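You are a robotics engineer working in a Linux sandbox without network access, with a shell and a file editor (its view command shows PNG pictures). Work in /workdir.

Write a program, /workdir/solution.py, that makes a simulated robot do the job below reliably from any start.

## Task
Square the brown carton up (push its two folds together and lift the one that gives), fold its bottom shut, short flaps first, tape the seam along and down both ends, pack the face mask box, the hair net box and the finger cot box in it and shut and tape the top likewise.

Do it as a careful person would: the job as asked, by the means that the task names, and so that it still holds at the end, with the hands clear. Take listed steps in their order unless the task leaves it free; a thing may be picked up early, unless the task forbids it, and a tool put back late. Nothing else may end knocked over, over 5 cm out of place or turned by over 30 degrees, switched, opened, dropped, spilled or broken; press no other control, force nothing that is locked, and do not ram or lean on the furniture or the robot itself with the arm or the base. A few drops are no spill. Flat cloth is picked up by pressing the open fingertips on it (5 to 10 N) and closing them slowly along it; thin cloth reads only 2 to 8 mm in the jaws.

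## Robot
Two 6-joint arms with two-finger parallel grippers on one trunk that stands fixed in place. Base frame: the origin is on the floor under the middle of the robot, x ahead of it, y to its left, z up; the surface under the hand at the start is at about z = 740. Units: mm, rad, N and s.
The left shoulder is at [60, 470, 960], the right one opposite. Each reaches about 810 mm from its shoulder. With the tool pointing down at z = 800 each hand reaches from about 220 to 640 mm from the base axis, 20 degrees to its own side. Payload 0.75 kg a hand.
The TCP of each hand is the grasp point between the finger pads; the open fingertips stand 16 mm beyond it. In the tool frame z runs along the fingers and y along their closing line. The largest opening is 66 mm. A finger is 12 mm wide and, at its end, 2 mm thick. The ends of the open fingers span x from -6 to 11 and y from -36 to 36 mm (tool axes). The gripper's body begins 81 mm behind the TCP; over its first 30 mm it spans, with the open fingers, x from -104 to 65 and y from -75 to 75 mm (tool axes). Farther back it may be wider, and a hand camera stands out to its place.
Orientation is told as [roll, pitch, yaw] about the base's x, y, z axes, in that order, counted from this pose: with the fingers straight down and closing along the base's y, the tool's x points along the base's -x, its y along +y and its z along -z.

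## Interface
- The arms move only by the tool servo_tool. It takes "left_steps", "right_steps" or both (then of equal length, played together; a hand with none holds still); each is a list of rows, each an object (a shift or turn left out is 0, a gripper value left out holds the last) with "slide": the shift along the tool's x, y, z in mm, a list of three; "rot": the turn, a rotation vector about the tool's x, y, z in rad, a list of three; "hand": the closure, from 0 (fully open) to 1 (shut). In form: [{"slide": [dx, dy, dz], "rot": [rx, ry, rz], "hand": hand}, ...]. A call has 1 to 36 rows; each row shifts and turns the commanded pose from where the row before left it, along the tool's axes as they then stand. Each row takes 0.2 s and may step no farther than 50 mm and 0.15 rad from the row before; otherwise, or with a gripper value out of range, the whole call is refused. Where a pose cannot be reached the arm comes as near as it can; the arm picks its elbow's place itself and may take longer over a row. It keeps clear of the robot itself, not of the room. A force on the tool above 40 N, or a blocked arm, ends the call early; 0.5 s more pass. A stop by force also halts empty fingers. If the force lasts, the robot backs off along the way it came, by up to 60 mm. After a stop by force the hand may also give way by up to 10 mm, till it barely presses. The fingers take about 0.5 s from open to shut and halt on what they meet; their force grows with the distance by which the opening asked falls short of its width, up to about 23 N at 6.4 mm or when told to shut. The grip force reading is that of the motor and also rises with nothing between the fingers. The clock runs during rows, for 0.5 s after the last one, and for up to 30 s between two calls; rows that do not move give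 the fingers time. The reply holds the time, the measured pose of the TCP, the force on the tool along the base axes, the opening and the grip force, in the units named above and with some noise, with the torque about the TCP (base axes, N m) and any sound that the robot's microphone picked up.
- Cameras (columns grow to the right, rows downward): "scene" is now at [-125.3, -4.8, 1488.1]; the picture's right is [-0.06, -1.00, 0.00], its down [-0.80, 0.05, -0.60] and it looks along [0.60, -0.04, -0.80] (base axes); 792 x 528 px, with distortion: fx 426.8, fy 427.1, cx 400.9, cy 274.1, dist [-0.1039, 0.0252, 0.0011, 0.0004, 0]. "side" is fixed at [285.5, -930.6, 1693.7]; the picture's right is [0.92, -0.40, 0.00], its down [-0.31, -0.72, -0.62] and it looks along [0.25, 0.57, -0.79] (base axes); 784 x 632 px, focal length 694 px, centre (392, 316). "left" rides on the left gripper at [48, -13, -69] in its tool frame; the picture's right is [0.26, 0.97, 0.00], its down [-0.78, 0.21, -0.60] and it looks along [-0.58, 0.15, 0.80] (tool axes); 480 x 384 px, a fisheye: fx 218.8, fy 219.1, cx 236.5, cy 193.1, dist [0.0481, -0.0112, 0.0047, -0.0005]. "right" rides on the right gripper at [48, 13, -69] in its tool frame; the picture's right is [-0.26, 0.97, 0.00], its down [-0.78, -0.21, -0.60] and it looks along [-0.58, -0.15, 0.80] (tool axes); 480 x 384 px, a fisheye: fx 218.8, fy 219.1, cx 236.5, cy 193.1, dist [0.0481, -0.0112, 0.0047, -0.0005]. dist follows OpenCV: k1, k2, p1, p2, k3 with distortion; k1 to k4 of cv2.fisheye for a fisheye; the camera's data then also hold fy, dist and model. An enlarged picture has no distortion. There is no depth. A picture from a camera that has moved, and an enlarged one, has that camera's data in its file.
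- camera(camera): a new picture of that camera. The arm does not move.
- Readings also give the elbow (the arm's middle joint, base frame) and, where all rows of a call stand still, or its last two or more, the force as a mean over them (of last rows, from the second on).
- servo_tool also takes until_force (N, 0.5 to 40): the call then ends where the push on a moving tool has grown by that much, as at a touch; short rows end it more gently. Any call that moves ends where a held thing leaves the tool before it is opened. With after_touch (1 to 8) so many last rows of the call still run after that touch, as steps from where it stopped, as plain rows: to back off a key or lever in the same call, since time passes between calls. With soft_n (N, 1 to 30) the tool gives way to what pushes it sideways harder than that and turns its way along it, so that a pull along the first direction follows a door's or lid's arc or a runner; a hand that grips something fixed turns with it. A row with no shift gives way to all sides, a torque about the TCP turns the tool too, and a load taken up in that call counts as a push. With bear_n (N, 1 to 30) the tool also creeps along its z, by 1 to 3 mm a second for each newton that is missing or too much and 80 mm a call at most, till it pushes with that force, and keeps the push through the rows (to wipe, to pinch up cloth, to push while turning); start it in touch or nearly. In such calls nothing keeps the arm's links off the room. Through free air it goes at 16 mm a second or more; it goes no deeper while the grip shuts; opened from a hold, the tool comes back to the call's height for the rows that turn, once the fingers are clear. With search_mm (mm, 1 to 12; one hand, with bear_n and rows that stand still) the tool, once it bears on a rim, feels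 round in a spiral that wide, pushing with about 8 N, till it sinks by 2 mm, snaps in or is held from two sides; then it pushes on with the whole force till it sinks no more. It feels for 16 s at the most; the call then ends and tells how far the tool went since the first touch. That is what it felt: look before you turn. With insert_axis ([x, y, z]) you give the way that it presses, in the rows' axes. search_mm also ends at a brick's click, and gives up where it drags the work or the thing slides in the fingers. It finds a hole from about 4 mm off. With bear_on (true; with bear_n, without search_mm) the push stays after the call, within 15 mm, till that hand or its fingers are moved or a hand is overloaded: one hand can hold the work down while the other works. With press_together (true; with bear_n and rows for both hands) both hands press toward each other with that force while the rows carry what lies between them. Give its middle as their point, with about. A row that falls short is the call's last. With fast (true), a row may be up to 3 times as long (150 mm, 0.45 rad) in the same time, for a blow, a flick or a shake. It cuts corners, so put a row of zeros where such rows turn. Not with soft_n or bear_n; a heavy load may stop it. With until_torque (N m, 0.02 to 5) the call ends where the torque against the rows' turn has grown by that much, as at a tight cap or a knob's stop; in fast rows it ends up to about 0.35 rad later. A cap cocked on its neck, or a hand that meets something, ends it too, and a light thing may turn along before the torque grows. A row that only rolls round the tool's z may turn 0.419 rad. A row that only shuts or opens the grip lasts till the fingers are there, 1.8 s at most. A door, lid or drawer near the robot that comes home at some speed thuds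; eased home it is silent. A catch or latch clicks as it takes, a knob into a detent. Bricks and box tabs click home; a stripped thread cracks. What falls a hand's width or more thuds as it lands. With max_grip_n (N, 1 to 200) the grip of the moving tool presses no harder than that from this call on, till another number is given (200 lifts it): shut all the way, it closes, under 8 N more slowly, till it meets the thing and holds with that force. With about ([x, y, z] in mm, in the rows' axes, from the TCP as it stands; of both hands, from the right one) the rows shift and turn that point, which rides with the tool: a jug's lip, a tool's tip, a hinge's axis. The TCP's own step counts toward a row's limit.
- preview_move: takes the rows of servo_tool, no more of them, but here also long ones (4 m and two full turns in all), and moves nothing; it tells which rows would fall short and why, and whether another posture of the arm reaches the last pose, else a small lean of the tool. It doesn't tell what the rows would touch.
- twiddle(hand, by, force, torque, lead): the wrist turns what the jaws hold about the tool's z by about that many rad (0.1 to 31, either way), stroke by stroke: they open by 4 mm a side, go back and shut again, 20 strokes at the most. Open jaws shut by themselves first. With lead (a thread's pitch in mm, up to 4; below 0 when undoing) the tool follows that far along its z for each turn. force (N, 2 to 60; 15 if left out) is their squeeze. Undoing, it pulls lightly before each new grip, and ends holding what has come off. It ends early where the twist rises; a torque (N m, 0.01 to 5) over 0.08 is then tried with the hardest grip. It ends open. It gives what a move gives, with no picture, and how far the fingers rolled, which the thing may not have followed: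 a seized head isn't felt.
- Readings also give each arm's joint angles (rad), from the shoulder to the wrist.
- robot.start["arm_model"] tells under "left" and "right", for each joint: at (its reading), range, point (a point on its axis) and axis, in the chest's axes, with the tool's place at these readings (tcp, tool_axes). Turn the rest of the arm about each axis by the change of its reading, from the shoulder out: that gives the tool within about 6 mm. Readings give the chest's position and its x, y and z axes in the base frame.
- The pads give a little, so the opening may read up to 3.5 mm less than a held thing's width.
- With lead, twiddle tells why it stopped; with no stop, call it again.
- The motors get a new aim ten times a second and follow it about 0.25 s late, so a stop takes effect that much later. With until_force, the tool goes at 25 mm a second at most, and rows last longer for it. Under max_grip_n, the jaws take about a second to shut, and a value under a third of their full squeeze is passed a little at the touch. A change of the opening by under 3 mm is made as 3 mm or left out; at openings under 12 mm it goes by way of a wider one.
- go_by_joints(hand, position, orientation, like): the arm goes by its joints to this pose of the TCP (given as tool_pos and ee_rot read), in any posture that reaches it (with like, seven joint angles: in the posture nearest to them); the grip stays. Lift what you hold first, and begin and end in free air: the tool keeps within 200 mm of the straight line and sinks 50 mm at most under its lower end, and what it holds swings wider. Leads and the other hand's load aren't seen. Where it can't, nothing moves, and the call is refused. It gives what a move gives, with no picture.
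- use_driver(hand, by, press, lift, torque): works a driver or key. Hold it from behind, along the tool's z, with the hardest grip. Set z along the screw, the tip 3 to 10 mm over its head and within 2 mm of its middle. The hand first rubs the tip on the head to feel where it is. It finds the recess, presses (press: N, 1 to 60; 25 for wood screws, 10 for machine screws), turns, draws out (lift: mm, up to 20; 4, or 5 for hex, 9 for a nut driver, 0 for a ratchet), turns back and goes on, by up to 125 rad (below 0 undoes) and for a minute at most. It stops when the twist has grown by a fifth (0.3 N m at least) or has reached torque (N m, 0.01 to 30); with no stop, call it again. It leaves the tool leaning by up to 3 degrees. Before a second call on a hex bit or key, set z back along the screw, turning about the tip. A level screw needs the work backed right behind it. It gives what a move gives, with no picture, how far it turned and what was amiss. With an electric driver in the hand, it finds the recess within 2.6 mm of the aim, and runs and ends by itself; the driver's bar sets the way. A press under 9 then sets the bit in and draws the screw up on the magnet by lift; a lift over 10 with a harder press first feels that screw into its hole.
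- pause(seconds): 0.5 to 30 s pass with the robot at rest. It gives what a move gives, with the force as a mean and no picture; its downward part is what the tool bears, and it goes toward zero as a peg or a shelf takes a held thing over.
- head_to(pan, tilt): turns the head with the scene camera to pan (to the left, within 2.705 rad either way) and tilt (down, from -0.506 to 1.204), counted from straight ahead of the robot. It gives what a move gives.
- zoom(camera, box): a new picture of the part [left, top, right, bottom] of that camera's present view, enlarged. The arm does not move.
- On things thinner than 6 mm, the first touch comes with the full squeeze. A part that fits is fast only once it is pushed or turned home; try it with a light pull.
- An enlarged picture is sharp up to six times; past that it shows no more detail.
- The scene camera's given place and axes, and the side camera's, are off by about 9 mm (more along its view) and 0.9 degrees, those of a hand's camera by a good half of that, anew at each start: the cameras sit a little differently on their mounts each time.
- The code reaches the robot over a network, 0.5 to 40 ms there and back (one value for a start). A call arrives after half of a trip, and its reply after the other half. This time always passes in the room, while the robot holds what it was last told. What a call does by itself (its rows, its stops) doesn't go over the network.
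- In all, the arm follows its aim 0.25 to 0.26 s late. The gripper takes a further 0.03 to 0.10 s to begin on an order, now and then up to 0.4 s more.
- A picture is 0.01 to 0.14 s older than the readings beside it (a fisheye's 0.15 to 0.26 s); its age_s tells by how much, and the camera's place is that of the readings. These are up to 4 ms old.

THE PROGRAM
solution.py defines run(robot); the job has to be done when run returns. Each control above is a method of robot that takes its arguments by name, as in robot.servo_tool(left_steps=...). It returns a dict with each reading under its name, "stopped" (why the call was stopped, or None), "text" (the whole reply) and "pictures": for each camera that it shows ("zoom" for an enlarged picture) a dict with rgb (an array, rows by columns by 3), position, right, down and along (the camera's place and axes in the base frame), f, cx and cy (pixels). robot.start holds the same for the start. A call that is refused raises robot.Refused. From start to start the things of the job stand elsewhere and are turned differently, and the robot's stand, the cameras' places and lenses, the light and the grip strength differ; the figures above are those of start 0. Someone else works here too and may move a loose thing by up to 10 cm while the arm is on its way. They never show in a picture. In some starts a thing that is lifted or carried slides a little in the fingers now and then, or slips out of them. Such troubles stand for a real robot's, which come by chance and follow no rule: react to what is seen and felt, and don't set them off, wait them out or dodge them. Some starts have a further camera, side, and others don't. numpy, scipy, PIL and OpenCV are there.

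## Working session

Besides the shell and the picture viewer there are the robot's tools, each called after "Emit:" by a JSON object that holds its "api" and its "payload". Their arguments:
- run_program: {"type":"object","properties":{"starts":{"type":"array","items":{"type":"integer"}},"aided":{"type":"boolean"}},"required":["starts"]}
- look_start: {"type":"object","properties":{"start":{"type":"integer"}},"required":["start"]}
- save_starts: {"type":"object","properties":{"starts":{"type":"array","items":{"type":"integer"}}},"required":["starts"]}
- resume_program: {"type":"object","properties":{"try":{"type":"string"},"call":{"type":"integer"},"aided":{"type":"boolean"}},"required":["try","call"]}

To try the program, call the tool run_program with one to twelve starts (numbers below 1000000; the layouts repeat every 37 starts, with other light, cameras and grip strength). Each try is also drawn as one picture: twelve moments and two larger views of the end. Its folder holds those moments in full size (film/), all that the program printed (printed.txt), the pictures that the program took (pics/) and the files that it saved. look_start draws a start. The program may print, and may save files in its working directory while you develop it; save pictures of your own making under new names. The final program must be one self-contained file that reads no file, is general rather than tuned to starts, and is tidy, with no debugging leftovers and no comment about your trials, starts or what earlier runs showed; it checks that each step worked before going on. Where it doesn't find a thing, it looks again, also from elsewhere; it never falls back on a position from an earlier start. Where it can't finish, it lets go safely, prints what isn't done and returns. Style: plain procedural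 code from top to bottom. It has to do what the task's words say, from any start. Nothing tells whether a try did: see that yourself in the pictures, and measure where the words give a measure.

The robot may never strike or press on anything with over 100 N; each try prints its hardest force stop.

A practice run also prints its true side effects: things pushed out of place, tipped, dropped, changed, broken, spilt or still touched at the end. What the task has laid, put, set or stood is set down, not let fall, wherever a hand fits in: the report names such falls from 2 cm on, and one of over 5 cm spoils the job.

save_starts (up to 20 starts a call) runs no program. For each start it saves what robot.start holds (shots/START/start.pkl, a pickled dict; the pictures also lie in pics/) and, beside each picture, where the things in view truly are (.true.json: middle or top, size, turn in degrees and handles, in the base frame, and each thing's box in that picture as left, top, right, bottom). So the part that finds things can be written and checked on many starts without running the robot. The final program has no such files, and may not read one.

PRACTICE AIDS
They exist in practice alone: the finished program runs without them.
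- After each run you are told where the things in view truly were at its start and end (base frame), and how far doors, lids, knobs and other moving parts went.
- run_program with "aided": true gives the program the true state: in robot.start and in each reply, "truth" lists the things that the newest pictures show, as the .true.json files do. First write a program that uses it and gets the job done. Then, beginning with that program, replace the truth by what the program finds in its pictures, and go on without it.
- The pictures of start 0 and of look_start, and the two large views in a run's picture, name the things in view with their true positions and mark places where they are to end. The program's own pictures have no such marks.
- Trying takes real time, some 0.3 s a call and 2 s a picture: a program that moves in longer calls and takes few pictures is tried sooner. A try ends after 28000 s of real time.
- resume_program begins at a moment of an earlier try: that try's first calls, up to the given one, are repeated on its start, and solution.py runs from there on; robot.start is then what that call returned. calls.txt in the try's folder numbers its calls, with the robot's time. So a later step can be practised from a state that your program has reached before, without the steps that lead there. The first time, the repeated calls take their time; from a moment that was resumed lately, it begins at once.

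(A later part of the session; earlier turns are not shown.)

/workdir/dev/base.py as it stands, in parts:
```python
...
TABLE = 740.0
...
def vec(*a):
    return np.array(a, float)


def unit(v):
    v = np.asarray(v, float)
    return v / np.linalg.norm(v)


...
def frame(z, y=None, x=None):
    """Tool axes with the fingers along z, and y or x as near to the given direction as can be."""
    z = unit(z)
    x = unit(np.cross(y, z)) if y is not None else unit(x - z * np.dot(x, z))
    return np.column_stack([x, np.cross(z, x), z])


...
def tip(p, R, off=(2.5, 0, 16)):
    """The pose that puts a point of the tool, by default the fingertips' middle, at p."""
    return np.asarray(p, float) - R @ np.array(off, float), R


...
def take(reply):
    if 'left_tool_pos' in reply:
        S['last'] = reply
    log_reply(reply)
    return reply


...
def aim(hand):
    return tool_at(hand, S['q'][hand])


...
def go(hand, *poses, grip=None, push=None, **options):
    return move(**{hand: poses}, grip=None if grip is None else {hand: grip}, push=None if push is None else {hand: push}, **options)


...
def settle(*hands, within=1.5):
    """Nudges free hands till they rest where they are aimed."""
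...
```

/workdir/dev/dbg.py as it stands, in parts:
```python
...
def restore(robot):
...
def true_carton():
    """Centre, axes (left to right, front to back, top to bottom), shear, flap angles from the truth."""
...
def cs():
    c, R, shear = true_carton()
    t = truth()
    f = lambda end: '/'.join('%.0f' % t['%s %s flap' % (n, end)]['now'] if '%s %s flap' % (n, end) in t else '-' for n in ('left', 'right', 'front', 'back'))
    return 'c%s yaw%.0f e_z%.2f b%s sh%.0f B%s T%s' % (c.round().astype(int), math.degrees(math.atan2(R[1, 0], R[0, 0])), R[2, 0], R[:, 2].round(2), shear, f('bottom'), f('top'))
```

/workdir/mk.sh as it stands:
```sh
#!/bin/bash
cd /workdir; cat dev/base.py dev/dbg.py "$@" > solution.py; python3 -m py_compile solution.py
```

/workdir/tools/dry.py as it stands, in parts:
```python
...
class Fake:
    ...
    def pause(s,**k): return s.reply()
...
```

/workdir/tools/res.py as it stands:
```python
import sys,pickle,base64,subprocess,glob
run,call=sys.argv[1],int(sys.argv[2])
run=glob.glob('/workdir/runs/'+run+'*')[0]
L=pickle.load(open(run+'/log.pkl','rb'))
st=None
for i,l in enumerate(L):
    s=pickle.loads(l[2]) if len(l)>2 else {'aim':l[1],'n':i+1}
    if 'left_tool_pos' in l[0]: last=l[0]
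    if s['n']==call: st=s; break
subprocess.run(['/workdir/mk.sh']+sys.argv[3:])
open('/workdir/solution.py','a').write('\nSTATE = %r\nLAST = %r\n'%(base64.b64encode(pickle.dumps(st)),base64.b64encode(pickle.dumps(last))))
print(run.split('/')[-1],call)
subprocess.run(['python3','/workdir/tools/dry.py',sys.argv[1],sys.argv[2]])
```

Emit:
{"api": "resume_program", "payload": {"try": "034_start11", "call": 65, "aided": true}}

```text
start 11: the program ran to its end; ended at 130 s after 29 calls; force stops 0; side effects: none; picture: runs/035_start11/film.png
truly, at the start (base frame, mm): brown carton middle [353.0, -135.0, 742.0], turned -90.0 degrees; face mask box middle [528.0, 151.0, 765.0], turned -90.0 degrees; brown carton inside top [308.0, -135.0, 828.0], turned -90.0 degrees; hair net box middle [440.0, 151.0, 763.0], turned -90.0 degrees; finger cot box middle [354.0, 151.0, 761.0], turned -90.0 degrees; order tray middle [440.0, 151.0, 745.0], turned -90.0 degrees; brown carton back wall middle [353.0, -305.0, 752.0], turned to 178.0 degrees (shut 90.0, open 0.0); brown carton left wall middle [353.0, -100.0, 749.0], turned to 2.0 degrees (shut 90.0, open 0.0); brown carton back top flap middle [447.0, -305.0, 752.0], turned to 0.0 degrees (shut 90.0, open 0.0); brown carton back bottom flap middle [259.0, -305.0, 752.0], turned to 0.0 degrees (shut 90.0, open 0.0); brown carton right wall middle [353.0, -340.0, 745.0], turned to 2.0 degrees (shut 90.0, open 0.0); brown carton front top flap middle [447.0, -135.0, 742.0], turned to 0.0 degrees (shut 90.0, open 0.0); brown carton front bottom flap middle [259.0, -135.0, 742.0], turned to 0.0 degrees (shut 90.0, open 0.0); brown carton left top flap middle [443.0, -100.0, 749.0], turned to 0.0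 degrees (shut 90.0, open 0.0); brown carton left bottom flap middle [263.0, -100.0, 749.0], turned to 0.0 degrees (shut 90.0, open 0.0); brown carton right top flap middle [443.0, -340.0, 745.0], turned to -0.0 degrees (shut 90.0, open 0.0)
truly, at the end (base frame, mm): brown carton middle [242.0, -131.0, 876.0], turned -63.0 degrees; face mask box middle [528.0, 151.0, 765.0], turned -90.0 degrees; brown carton inside top [319.0, -92.0, 921.0], turned -63.0 degrees; hair net box middle [440.0, 151.0, 763.0], turned -90.0 degrees; finger cot box middle [353.0, 156.0, 761.0], turned -88.0 degrees; brown carton right wall middle [377.0, -266.0, 876.0], turned to 44.8 degrees (shut 90.0, open 0.0); brown carton right bottom flap middle [377.0, -266.0, 966.0], turned to 0.0 degrees (shut 90.0, open 0.0); brown carton left wall middle [271.0, -48.0, 876.0], turned to 44.8 degrees (shut 90.0, open 0.0); brown carton left bottom flap middle [271.0, -48.0, 966.0], turned to -0.0 degrees (shut 90.0, open 0.0); brown carton right top flap middle [377.0, -266.0, 787.0], turned to -0.0 degrees (shut 90.0, open 0.0); brown carton back wall middle [406.0, -183.0, 876.0], turned to 135.2 degrees (shut 90.0, open 0.0); brown carton back bottom flap middle [406.0, -183.0, 970.0], turned to -0.0 degrees (shut 90.0, open 0.0); brown carton left top flap middle [271.0, -48.0, 787.0], turned to 0.0 degrees (shut 90.0, open 0.0); brown carton front bottom flap middle [242.0, -131.0, 970.0], turned to 0.1 degrees (shut 90.0, open 0.0); brown carton back top flap middle [406.0, -183.0, 783.0], turned to 0.4 degrees (shut 90.0, open 0.0); brown carton front top flap middle [243.0, -130.0, 783.0], turned to 1.1 degrees (shut 90.0, open 0.0)
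truly, parts that move: brown carton back wall turns from 90 (shut) to 0 (open) degrees: 178 at the start, 69.7 to 178 on the way, 135.2 at the end; brown carton left wall turns from 90 (shut) to 0 (open) degrees: 2 at the start, 2 to 110.3 on the way, 44.8 at the end; brown carton back top flap turns from 90 (shut) to 0 (open) degrees: 0 at the start, 0 to 0.4 on the way, 0.4 at the end; brown carton back bottom flap turns from 90 (shut) to 0 (open) degrees: 0 at the start, 0 to 0.1 on the way, -0 at the end; brown carton right wall turns from 90 (shut) to 0 (open) degrees: 2 at the start, 2 to 110.3 on the way, 44.8 at the end; brown carton front top flap turns from 90 (shut) to 0 (open) degrees: 0 at the start, 0 to 3.1 on the way, 1.1 at the end; brown carton front bottom flap turns from 90 (shut) to 0 (open) degrees: 0 at the start, 0 to 0.1 on the way, 0.1 at the end; brown carton left top flap turns from 90 (shut) to 0 (open) degrees: 0 at the start, 0 to 0 on the way, 0 at the end
66 low c[329 -177 881] yaw-88 e_z0.00 b[-0.03 0. 1. ] sh88 B0/-0/0/0 T0/-0/-/0 | l p[384 -37 882] e[-6 -2 1] r0.7 F[-4 11 2] w66 | r p[360 -315 883] e[0 0 1] r0.4 F[-3 -7 2] w60
free c[ 333 -163  876] yaw-86 e_z-0.00 b[-0. -0.  1.] sh69 B0/-0/0/0 T0/-0/-/0
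wait c[ 333 -163  876] yaw-86 e_z-0.00 b[-0. -0.  1.] sh69 B0/-0/0/0 T0/-0/-/0
72 held c[332 -167 876] yaw-85 e_z-0.00 b[0. 0. 1.] sh71 B0/-0/0/0 T0/-0/0/0 | l p[387 -36 880] e[-3 -1 1] r0.5 F[-2 11 3] w66 | r p[362 -317 880] e[3 -2 2] r0.8 F[2 -9 2] w60
75 bent c[305 -178 895] yaw-100 e_z-0.00 b[-0.28 0.05 0.96] sh110 B0/-0/0/0 T0/-0/0/0 | l p[388 -33 908] e[-2 2 -6] r0.5 F[4 9 -4] w66 | r p[305 -311 914] e[7 -7 -1] r2.2 F[2 -14 -4] w59
78 low c[329 -175 890] yaw-84 e_z-0.00 b[-0.18 -0.02 0.98] sh84 B0/-0/0/0 T0/-0/3/0 | l p[383 -37 900] e[-7 -2 0] r0.9 F[-5 12 3] w66 | r p[360 -314 903] e[3 0 3] r0.6 F[-1 -8 4] w60
free c[ 336 -168  876] yaw-81 e_z-0.00 b[0. 0. 1.] sh70 B0/-0/0/-0 T0/-0/1/0
wait c[ 336 -168  876] yaw-81 e_z-0.00 b[0. 0. 1.] sh70 B0/-0/0/-0 T0/-0/1/0
84 held c[336 -169 876] yaw-80 e_z0.00 b[-0. 0. 1.] sh68 B0/-0/0/-0 T0/-0/-/0 | l p[384 -38 881] e[-6 -3 3] r0.8 F[-1 8 2] w66 | r p[359 -313 880] e[0 2 2] r0.3 F[-2 -6 2] w60
87 bent c[305 -151 888] yaw-80 e_z-0.00 b[-0.31 -0.06 0.95] sh43 B0/-0/0/-0 T0/-0/-/0 | l p[361 -50 910] e[-28 -15 -5] r3.3 F[1 -1 -2] w66 | r p[269 -290 915] e[4 3 0] r0.4 F[3 -1 -5] w60
90 low c[324 -157 876] yaw-63 e_z-0.00 b[-0. -0. 1.] sh45 B-0/0/0/-0 T0/-0/-/0 | l p[368 -47 914] e[-21 -12 -6] r2.4 F[1 -1 -4] w66 | r p[351 -303 919] e[-6 11 0] r2.2 F[2 0 -4] w60
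free c[ 324 -157  876] yaw-63 e_z-0.00 b[-0. -0.  1.] sh45 B-0/0/0/-0 T0/-0/-/0
wait c[ 324 -157  876] yaw-63 e_z-0.00 b[-0. -0.  1.] sh45 B-0/0/0/-0 T0/-0/-/0
```

```bash
cd /workdir
cat > dev/e14.py <<'E'

def pad(p, R, d):
    return tip(p, R, (2.5, -33 * np.sign(R[:, 1] @ d), 16))


cos, sin = lambda d: math.cos(math.radians(d)), lambda d: math.sin(math.radians(d))


def test(robot):
    restore(robot)
    p, R = aim('left')
    go('left', (p + vec(0, 150, 60), R))
    for over in (125, 135, 145):
        c, C, th = true_carton()
        e = unit(C[:, 0] * vec(1, 1, 0)); a = np.cross(Z, e)
        L = c - e * (120 + 85 * cos(th)); L[2] = TABLE
        lean = lambda d, deg: frame(d * sin(deg) - Z * cos(deg), x=-a)
        at = lambda s, z: L + e * s + Z * z
        arc = lambda deg, s=0, z=0: pad(at(s + 240 + 170 * cos(deg), z + 4.5 + 170 * sin(deg)), lean(-e, 10), -e)
        if over > 125:
            if th < 75: break
            go('right', arc(th, 2, 20)); go('right', arc(th, 2, 5), step=6); settle('right')
            go('right', arc(th, 1, 0), step=3, push=-Z * 8, rest=1); st('in ' + cs(), ['right'])
        go('right', *[arc(d) for d in np.linspace(th, 105, 3)[1:]], step=10, push=-Z * 6 - e)
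        go('right', *[arc(d) for d in np.linspace(105, over, 6)[1:]], step=10, push=-Z * 3, rest=2); st('bent ' + cs(), ['right'])
        go('right', *[arc(d, 0, (over - d) * 0.5) for d in np.linspace(over, 100, 6)[1:]], arc(90, 10, 40), step=12, push=Z * 0, rest=2); print('free ' + cs())
        take(robot.pause(seconds=10)); print('wait ' + cs())
E
python3 tools/res.py 034 50 dev/e14.py
```

```text
dry ok 21 calls 36 s
034_start11 50
```

```bash
cd /workdir; ls; ls dev tools; wc -l dev/*.py
```

```text
__pycache__
dev
mk.sh
pics
runs
shots
solution.py
start0
tools
view
dev:
base.py
base_v1.py
cal.py
dbg.py
e1.py
e10.py
e11.py
e12.py
e13.py
e14.py
e2.py
e3.py
e4.py
e5.py
e6.py
e7.py
e8.py
e9.py
fit0.py
gun0.py

tools:
calfit.py
calmod.py
dry.py
lay.py
mont.py
ov.py
pic.py
res.py
sh.py
stiff.py
top.py
  299 dev/base.py
  225 dev/base_v1.py
   36 dev/cal.py
  105 dev/dbg.py
   20 dev/e1.py
   36 dev/e10.py
   60 dev/e11.py
   42 dev/e12.py
   35 dev/e13.py
   27 dev/e14.py
   33 dev/e2.py
   25 dev/e3.py
   27 dev/e4.py
   22 dev/e5.py
   20 dev/e6.py
   18 dev/e7.py
   22 dev/e8.py
   38 dev/e9.py
  121 dev/fit0.py
   34 dev/gun0.py
 1245 total
```

```bash
cd /workdir; cat dev/base.py; cat dev/dbg.py
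```

```text
import math
import numpy as np
import cv2
from scipy.spatial.transform import Rotation
from scipy.optimize import least_squares

S = {}
HANDS = ('left', 'right')
SIDE = {'left': 1.0, 'right': -1.0}
DOWN = np.diag([-1.0, 1.0, -1.0])
X, Y, Z = np.eye(3)
TABLE = 740.0
LIMITS = np.array([[-3.054, 3.054], [-1.815, 1.221], [0.035, 3.106], [-3.054, 3.054], [-1.832, 2.199], [-3.054, 3.054]])
GIVE = np.array([0.0, 2.6, 3.0, 12.0, 11.0, 12.0]) / 1000
SOFT = np.array([11.5, 3.5, 5.0, 12.0, 10.0, 20.0]) / 1000
DRAG = np.array([1.5, 6.0, 5.0, 1.5, 1.5, 3.0]) / 1000


class Failed(Exception):
    pass


# ---------------------------------------------------------------- geometry

def vec(*a):
    return np.array(a, float)


def unit(v):
    v = np.asarray(v, float)
    return v / np.linalg.norm(v)


def rotm(v):
    return cv2.Rodrigues(np.asarray(v, float))[0]


def rotv(R):
    return Rotation.from_matrix(R).as_rotvec()


def turn(axis, deg):
    return rotm(unit(axis) * math.radians(deg))


def frame(z, y=None, x=None):
    """Tool axes with the fingers along z, and y or x as near to the given direction as can be."""
    z = unit(z)
    x = unit(np.cross(y, z)) if y is not None else unit(x - z * np.dot(x, z))
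    return np.column_stack([x, np.cross(z, x), z])


def between(a, b, t):
    return a[0] + (b[0] - a[0]) * t, a[1] @ rotm(rotv(a[1].T @ b[1]) * t)


def rows_needed(a, b, step, spin):
    return max(1, math.ceil(max(np.linalg.norm(b[0] - a[0]) / step, np.linalg.norm(rotv(a[1].T @ b[1])) / spin) - 1e-6))


def tip(p, R, off=(2.5, 0, 16)):
    """The pose that puts a point of the tool, by default the fingertips' middle, at p."""
    return np.asarray(p, float) - R @ np.array(off, float), R


# ---------------------------------------------------------------- the arms' kinematics

def arm_points(hand, q):
    """Shoulder, elbow, wrist, TCP, tool axes and joint axes for six joint angles."""
    s = -SIDE[hand]
    shoulder = vec(60, 470 * SIDE[hand], 960)
    upper = rotm(Z * s * q[0]) @ rotm(Y * q[1])
    elbow = shoulder + upper @ vec(59.55, 0, 300)
    fore = upper @ rotm(Y * (q[2] - math.pi / 2))
    wrist = elbow + fore[:, 0] * 300
    bent = fore @ rotm(X * s * q[3]) @ rotm(Y * q[4])
    R = bent @ rotm(X * s * q[5])
    tool = np.column_stack([-R[:, 2], R[:, 1], R[:, 0]])
    axes = np.array([Z * s, upper[:, 1], upper[:, 1], fore[:, 0] * s, bent[:, 1], bent[:, 0] * s])
    return shoulder, elbow, wrist, wrist + 199.8 * tool[:, 2], tool, axes


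def tool_at(hand, q):
    return arm_points(hand, q)[3:5]


def arm_joints(hand, p, R, like=None):
    """Joint angles for a pose, with the elbow up and the wrist nearest to like; None if out of reach."""
    s = -SIDE[hand]
    w = p - 199.8 * R[:, 2] - vec(60, 470 * SIDE[hand], 960)
    az, r = math.atan2(w[1], w[0]), math.hypot(w[0], w[1])
    d, a = np.linalg.norm(w), 305.85
    if not 60 < d < a + 300:
        return None
    q1 = math.atan2(r, w[2]) - math.acos((a * a + d * d - 300 ** 2) / (2 * a * d)) - 0.19595
    q2 = math.pi - math.acos((a * a + 300 ** 2 - d * d) / (2 * a * 300)) + 0.19595
    M = (rotm(Z * az) @ rotm(Y * (q1 + q2 - math.pi / 2))).T @ np.column_stack([R[:, 2], R[:, 1], -R[:, 0]])
    q4 = math.acos(np.clip(M[0, 0], -1, 1))
    both = [vec(s * az, q1, q2, s * math.atan2(k * M[1, 0], -k * M[2, 0]), k * q4, s * math.atan2(k * M[0, 1], k * M[0, 2])) for k in (1, -1)]
    return both[0] if like is None else min(both, key=lambda q: np.abs(q - like).sum())


def sag(hand, q):
    """How far the soft joints give under the weight of the arm and its load."""
    shoulder, elbow, wrist, p, R, axes = arm_points(hand, q)
    mass, centre = S['load'][hand]
    weights = [(0.8, shoulder * 0.3 + elbow * 0.7, 1), (0.73, elbow * 0.45 + wrist * 0.55, 2), (0.12, wrist + R[:, 2] * 45, 4),
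               (0.6, p + R @ vec(-10, 0, -100), 5), (mass, p + R @ centre, 5)]
    torque = np.zeros(6)
    for m, c, last in weights:
        arms = c - np.array([shoulder, shoulder, elbow, wrist, wrist, wrist])
        torque[:last + 1] += (m * 0.00981 * (arms[:, 0] * axes[:, 1] - arms[:, 1] * axes[:, 0]))[:last + 1]
    return GIVE * torque


def strain(hand, q, push):
    """How far beyond its place the arm must be aimed for the fingertips to push with a force."""
    shoulder, elbow, wrist, p, R, axes = arm_points(hand, q)
    arms = p + R[:, 2] * 16 - np.array([shoulder, shoulder, elbow, wrist, wrist, wrist])
    return SOFT * (np.cross(arms, push) * axes).sum(1) / 1000


# ---------------------------------------------------------------- readings and motion

def take(reply):
    if 'left_tool_pos' in reply:
        S['last'] = reply
    log_reply(reply)
    return reply


def read_pose(hand):
    r = S['last']
    return np.array(r[hand + '_tool_pos'], float), Rotation.from_euler('xyz', r[hand + '_ee_rot']).as_matrix() @ DOWN


def joints(hand):
    """The true joint angles: the readings with their calibrated offsets."""
    return np.delete(np.array(S['last'][hand + '_joint angles'], float), 2) + S['bias'][hand]


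def pose(hand):
    return tool_at(hand, joints(hand))


def force(hand):
    return np.array(S['last'][hand + '_wrist_force'], float)


def width(hand):
    return S['last'][hand + '_grip_width']


def aim(hand):
    return tool_at(hand, S['q'][hand])


def resync(hand):
    """Takes the arm's present place as its aim, as the servo does after a stop."""
    S['q'][hand], S['sent'][hand], S['lead'][hand], S['push'][hand] = joints(hand), read_pose(hand), np.zeros(6), np.zeros(3)


def begin(robot):
    S.update(robot=robot, last=robot.start, q={}, sent={}, lead={}, push={})
    S['bias'] = {h: np.zeros(6) for h in HANDS}
    S['mount'] = {h: np.zeros(6) for h in HANDS}
    S['load'] = {h: (0.0, np.zeros(3)) for h in HANDS}
    for h in HANDS:
        resync(h)


def jump(hand, q):
    """Goes by the joints to true joint angles, which also ties the servo's aim to ours."""
    order = q - S['bias'][hand] - sag(hand, q)
    p, R = tool_at(hand, order)
    rpy = Rotation.from_matrix(R @ DOWN).as_euler('xyz')
    S['q'][hand], S['sent'][hand], S['lead'][hand] = q, (p, R), np.zeros(6)
    take(S['robot'].go_by_joints(hand=hand, position=p.tolist(), orientation=rpy.tolist(), like=np.insert(order, 2, 0).tolist()))


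def drive(ways, grip=None, push=None, **options):
    """Plays equally long lists of true joint angles, allowing for offsets, sag and friction. Returns why it stopped."""
    orders = {}
    for h, way in ways.items():
        orders[h] = [S['sent'][h]]
        pushes = np.linspace(S['push'][h], (push or {}).get(h, S['push'][h]), len(way) + 1)[1:]
        for q, S['push'][h] in zip(way, pushes):
            change = q - S['q'][h]
            limit = np.maximum(DRAG, np.abs(S['lead'][h]) - 0.2 * np.abs(change).max())
            S['lead'][h], S['q'][h] = np.clip(S['lead'][h] + 2 * change, -limit, limit), q
            orders[h].append(tool_at(h, q - S['bias'][h] - sag(h, q) + strain(h, q, S['push'][h]) + S['lead'][h]))
    rows = {h: [] for h in ways}
    for k in range(len(next(iter(ways.values())))):
        n = max(rows_needed(o[k], o[k + 1], 49, 0.148) for o in orders.values())
        for h, o in orders.items():
            for i in range(n):
                (p, R), (p2, R2) = between(o[k], o[k + 1], i / n), between(o[k], o[k + 1], (i + 1) / n)
                rows[h].append({'slide': (R.T @ (p2 - p)).tolist(), 'rot': rotv(R.T @ R2).tolist()})
    for h in ways:
        S['sent'][h] = orders[h][-1]
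        if grip and h in grip:
            rows[h][0]['hand'] = float(np.clip(1 - grip[h] / 66, 0, 1))
    total = len(next(iter(rows.values())))
    size = math.ceil(total / math.ceil(total / 36))
    for first in range(0, total, size):
        reply = take(S['robot'].servo_tool(**{h + '_steps': r[first:first + size] for h, r in rows.items()}, **options))
        if reply['stopped']:
            for h in HANDS:
                resync(h)
            return reply['stopped']
    return None


def move(left=None, right=None, step=35, spin=0.13, rest=0, **options):
    """Takes the hands along straight lines through lists of poses (p, R), in step with each other."""
    goals = {h: list(w) for h, w in (('left', left), ('right', right)) if w is not None}
    at = {h: aim(h) for h in goals}
    ways = {h: [S['q'][h]] for h in goals}
    for k in range(max(len(w) for w in goals.values())):
        to = {h: w[min(k, len(w) - 1)] for h, w in goals.items()}
        n = max(rows_needed(at[h], to[h], step, spin) for h in goals)
        for h in goals:
            for i in range(n):
                q = arm_joints(h, *between(at[h], to[h], (i + 1) / n), ways[h][-1])
                if q is None:
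                    raise Failed('the %s hand cannot reach %s' % (h, np.round(to[h][0])))
                ways[h].append(q)
        at = to
    return drive({h: w[1:] + w[-1:] * rest for h, w in ways.items()}, **options)


def go(hand, *poses, grip=None, push=None, **options):
    return move(**{hand: poses}, grip=None if grip is None else {hand: grip}, push=None if push is None else {hand: push}, **options)


def glide(left=None, right=None, pace=0.09, rest=0, **options):
    """Takes the arms along straight lines in joint space through lists of joint angles."""
    goals = {h: list(w) for h, w in (('left', left), ('right', right)) if w is not None}
    ways = {h: [S['q'][h]] for h in goals}
    for k in range(max(len(w) for w in goals.values())):
        legs = {h: (ways[h][-1], w[min(k, len(w) - 1)]) for h, w in goals.items()}
        n = max(1, math.ceil(max(np.abs((b - a) * vec(1, 1, 1, 0.7, 0.8, 0.7)).max() for a, b in legs.values()) / pace))
        for h, (a, b) in legs.items():
            ways[h] += [a + (b - a) * (i + 1) / n for i in range(n)]
    return drive({h: w[1:] + w[-1:] * rest for h, w in ways.items()}, **options)


def jaws(hand, opening, **options):
    return drive({hand: [S['q'][hand]]}, grip={hand: opening}, **options)


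def settle(*hands, within=1.5):
    """Nudges free hands till they rest where they are aimed."""
    for _ in range(4):
        off = [h for h in hands if np.linalg.norm(pose(h)[0] - aim(h)[0]) > within]
        if not off:
            return
        for h in off:
            S['lead'][h] = np.clip(S['lead'][h] + np.clip(arm_joints(h, *aim(h), joints(h)) - joints(h), -0.02, 0.02) * 0.9, -0.035, 0.035)
        drive({h: [S['q'][h]] * 2 for h in off})


# ---------------------------------------------------------------- cameras

def project(pic, P):
    """Pixels of base-frame points in a picture."""
    d = (np.asarray(P, float) - pic['position']) @ np.array([pic['right'], pic['down'], pic['along']]).T
    k = pic.get('dist')
    if pic.get('model') == 'fisheye':
        r = np.hypot(d[..., 0], d[..., 1]) + 1e-9
        t = np.arctan2(r, d[..., 2])
        s = t * (1 + k[0] * t ** 2 + k[1] * t ** 4 + k[2] * t ** 6 + k[3] * t ** 8) / r
        x, y = d[..., 0] * s, d[..., 1] * s
    else:
        x, y = d[..., 0] / d[..., 2], d[..., 1] / d[..., 2]
        if k is not None:
            r2 = x * x + y * y
            s = 1 + k[0] * r2 + k[1] * r2 ** 2 + k[4] * r2 ** 3
            x, y = x * s + 2 * k[2] * x * y + k[3] * (r2 + 2 * x * x), y * s + k[2] * (r2 + 2 * y * y) + 2 * k[3] * x * y
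    return np.stack([pic['cx'] + pic['f'] * x, pic['cy'] + pic.get('fy', pic['f']) * y], -1)


def rays(pic, uv):
    """Unit directions, in the base frame, of pixels."""
    uv = np.asarray(uv, float)
    flat = uv.reshape(-1, 1, 2)
    K = np.array([[pic['f'], 0, pic['cx']], [0, pic.get('fy', pic['f']), pic['cy']], [0, 0, 1]])
    if pic.get('model') == 'fisheye':
        xy = cv2.fisheye.undistortPoints(flat, K, np.array(pic['dist'], float))
    else:
        xy = cv2.undistortPoints(flat, K, np.array(pic.get('dist', np.zeros(5)), float))
    d = np.column_stack([xy.reshape(-1, 2), np.ones(len(flat))]) @ np.array([pic['right'], pic['down'], pic['along']])
    return (d / np.linalg.norm(d, axis=1, keepdims=True)).reshape(uv.shape[:-1] + (3,))


def on_level(pic, uv, z):
    d = rays(pic, uv)
    return pic['position'] + d * ((z - pic['position'][2]) / d[..., 2:])


import pickle, os
LOG = []
np.set_printoptions(suppress=True, linewidth=200)
CAL = {11: {'left': ([-2.5, 3.5, 3.8, -.6, .4, 0], [-.76, .08, -.77, 1.17, 2.25, 2.62]), 'right': ([.3, .1, -8, -.1, .2, -.1], [-.15, -.21, .19, .71, -.04, -4.69])},
       36: {'left': ([5, -.9, -1.4, -.1, -.5, .1], [.33, .66, -.87, -.75, .37, -.86]), 'right': ([2.5, 4.1, -8.2, 0, -.4, 0], [.53, -.33, .62, -.02, -1.82, 2.93])},
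       33: {'left': ([.4, 1.7, -4.4, .1, -.7, -.1], [-1.18, -.37, -.09, 3.51, .57, -.05]), 'right': ([-3, 5.2, 3.2, .6, -.2, .1], [2.34, -.94, 1.34, -5.34, -2.64, 1.6])}}


def use_cal(n):
    for h in HANDS:
        S['mount'][h], S['bias'][h] = vec(*CAL[n][h][0]), np.radians(CAL[n][h][1])
        resync(h)


def log_reply(r):
    S['n'] = S.get('n', 0) + 1
    LOG.append(({k: v for k, v in r.items() if k != 'pictures'}, None, pickle.dumps({k: v for k, v in S.items() if k not in ('robot', 'last', 'pics', 'truth')})))
    if 'truth' in r:
        S['truth'] = r['truth']
    if r.get('stopped'):
        print('STOP', S['n'], r['stopped'])
        if S.get('strict', True):
            raise Failed('stopped')
    for k in r:
        if 'sound' in k or 'short' in k:
            print('NOTE', S['n'], k, r[k])


def snap(cam, box=None):
    r = take(S['robot'].camera(camera=cam) if box is None else S['robot'].zoom(camera=cam, box=[int(v) for v in box]))
    return r['pictures'][cam if box is None else 'zoom']


def truth(name=None):
    t = {x['name'].replace('brown carton ', ''): x for x in S.get('truth') or S['robot'].start.get('truth', [])}
    return t if name is None else t.get(name)


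def angles():
    t = truth()
    return ' '.join('%s=%.0f' % (''.join(w[0] for w in n.split()[:2]), x['now']) for n, x in sorted(t.items()) if 'now' in x)


def st(tag, hands=HANDS):
    out = '%d %s' % (S.get('n', 0), tag)
    for h in hands:
        p, R = pose(h)
        out += ' | %s p%s e%s r%.1f F%s w%.0f' % (h[0], np.round(p).astype(int), np.round(p - aim(h)[0]).astype(int), np.degrees(np.linalg.norm(rotv(R @ aim(h)[1].T))), np.round(force(h)).astype(int), width(h))
    print(' '.join(out.split()).replace('[ ', '['))


def save_log():
    pickle.dump(LOG, open('log.pkl', 'wb'))


def view(c, half=170, cam='side'):
    if 'cam_' + cam not in S:
        S['cam_' + cam] = {k: v for k, v in (S['robot'].start.get('pictures', {}).get(cam) or snap(cam)).items() if k != 'rgb'}
    u = project(S['cam_' + cam], c)
    return snap(cam, [max(0, u[0] - half), max(0, u[1] - half * 0.8), min(784, u[0] + half), min(632 if cam == 'side' else 528, u[1] + half * 0.8)])


def restore(robot):
    import base64
    S.update(pickle.loads(base64.b64decode(STATE)))
    S['robot'], S['last'] = robot, robot.start
    S.setdefault('push', {h: np.zeros(3) for h in HANDS})
    if 'left_tool_pos' not in robot.start:
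        S['last'] = pickle.loads(base64.b64decode(LAST))


def run(robot):
    try:
        test(robot)
    except Failed as why:
        print('FAILED', why)
    finally:
        save_log()



def true_carton():
    """Centre, axes (left to right, front to back, top to bottom), shear, flap angles from the truth."""
    t = truth()
    shear = next(t[n]['now'] if n != 'back wall' else 180 - t[n]['now'] for n in ('left wall', 'right wall', 'back wall') if n in t)
    d = vec(math.cos(math.radians(shear)), math.sin(math.radians(shear)), 0)
    A, B = [], []
    for name, along, mid, half in (('front', X, -d * 85, 51), ('right', d, X * 120, 47), ('back', -X, d * 85, 51), ('left', -d, -X * 120, 47)):
        mid = mid + np.cross(along, Z) * 1.75
        if name + ' wall' in t:
            A.append(mid); B.append(t[name + ' wall']['centre'])
        for end, s in (('top', -1), ('bottom', 1)):
            if '%s %s flap' % (name, end) in t:
                A.append(mid + Z * s * half); B.append(t['%s %s flap' % (name, end)]['pivot'])
    A, B = np.array(A), np.array(B, float)
    R = Rotation.align_vectors(B - B.mean(0), A - A.mean(0))[0].as_matrix()
    return B.mean(0) - R @ A.mean(0), R, shear


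def cs():
    c, R, shear = true_carton()
    t = truth()
    f = lambda end: '/'.join('%.0f' % t['%s %s flap' % (n, end)]['now'] if '%s %s flap' % (n, end) in t else '-' for n in ('left', 'right', 'front', 'back'))
    return 'c%s yaw%.0f e_z%.2f b%s sh%.0f B%s T%s' % (c.round().astype(int), math.degrees(math.atan2(R[1, 0], R[0, 0])), R[2, 0], R[:, 2].round(2), shear, f('bottom'), f('top'))
```

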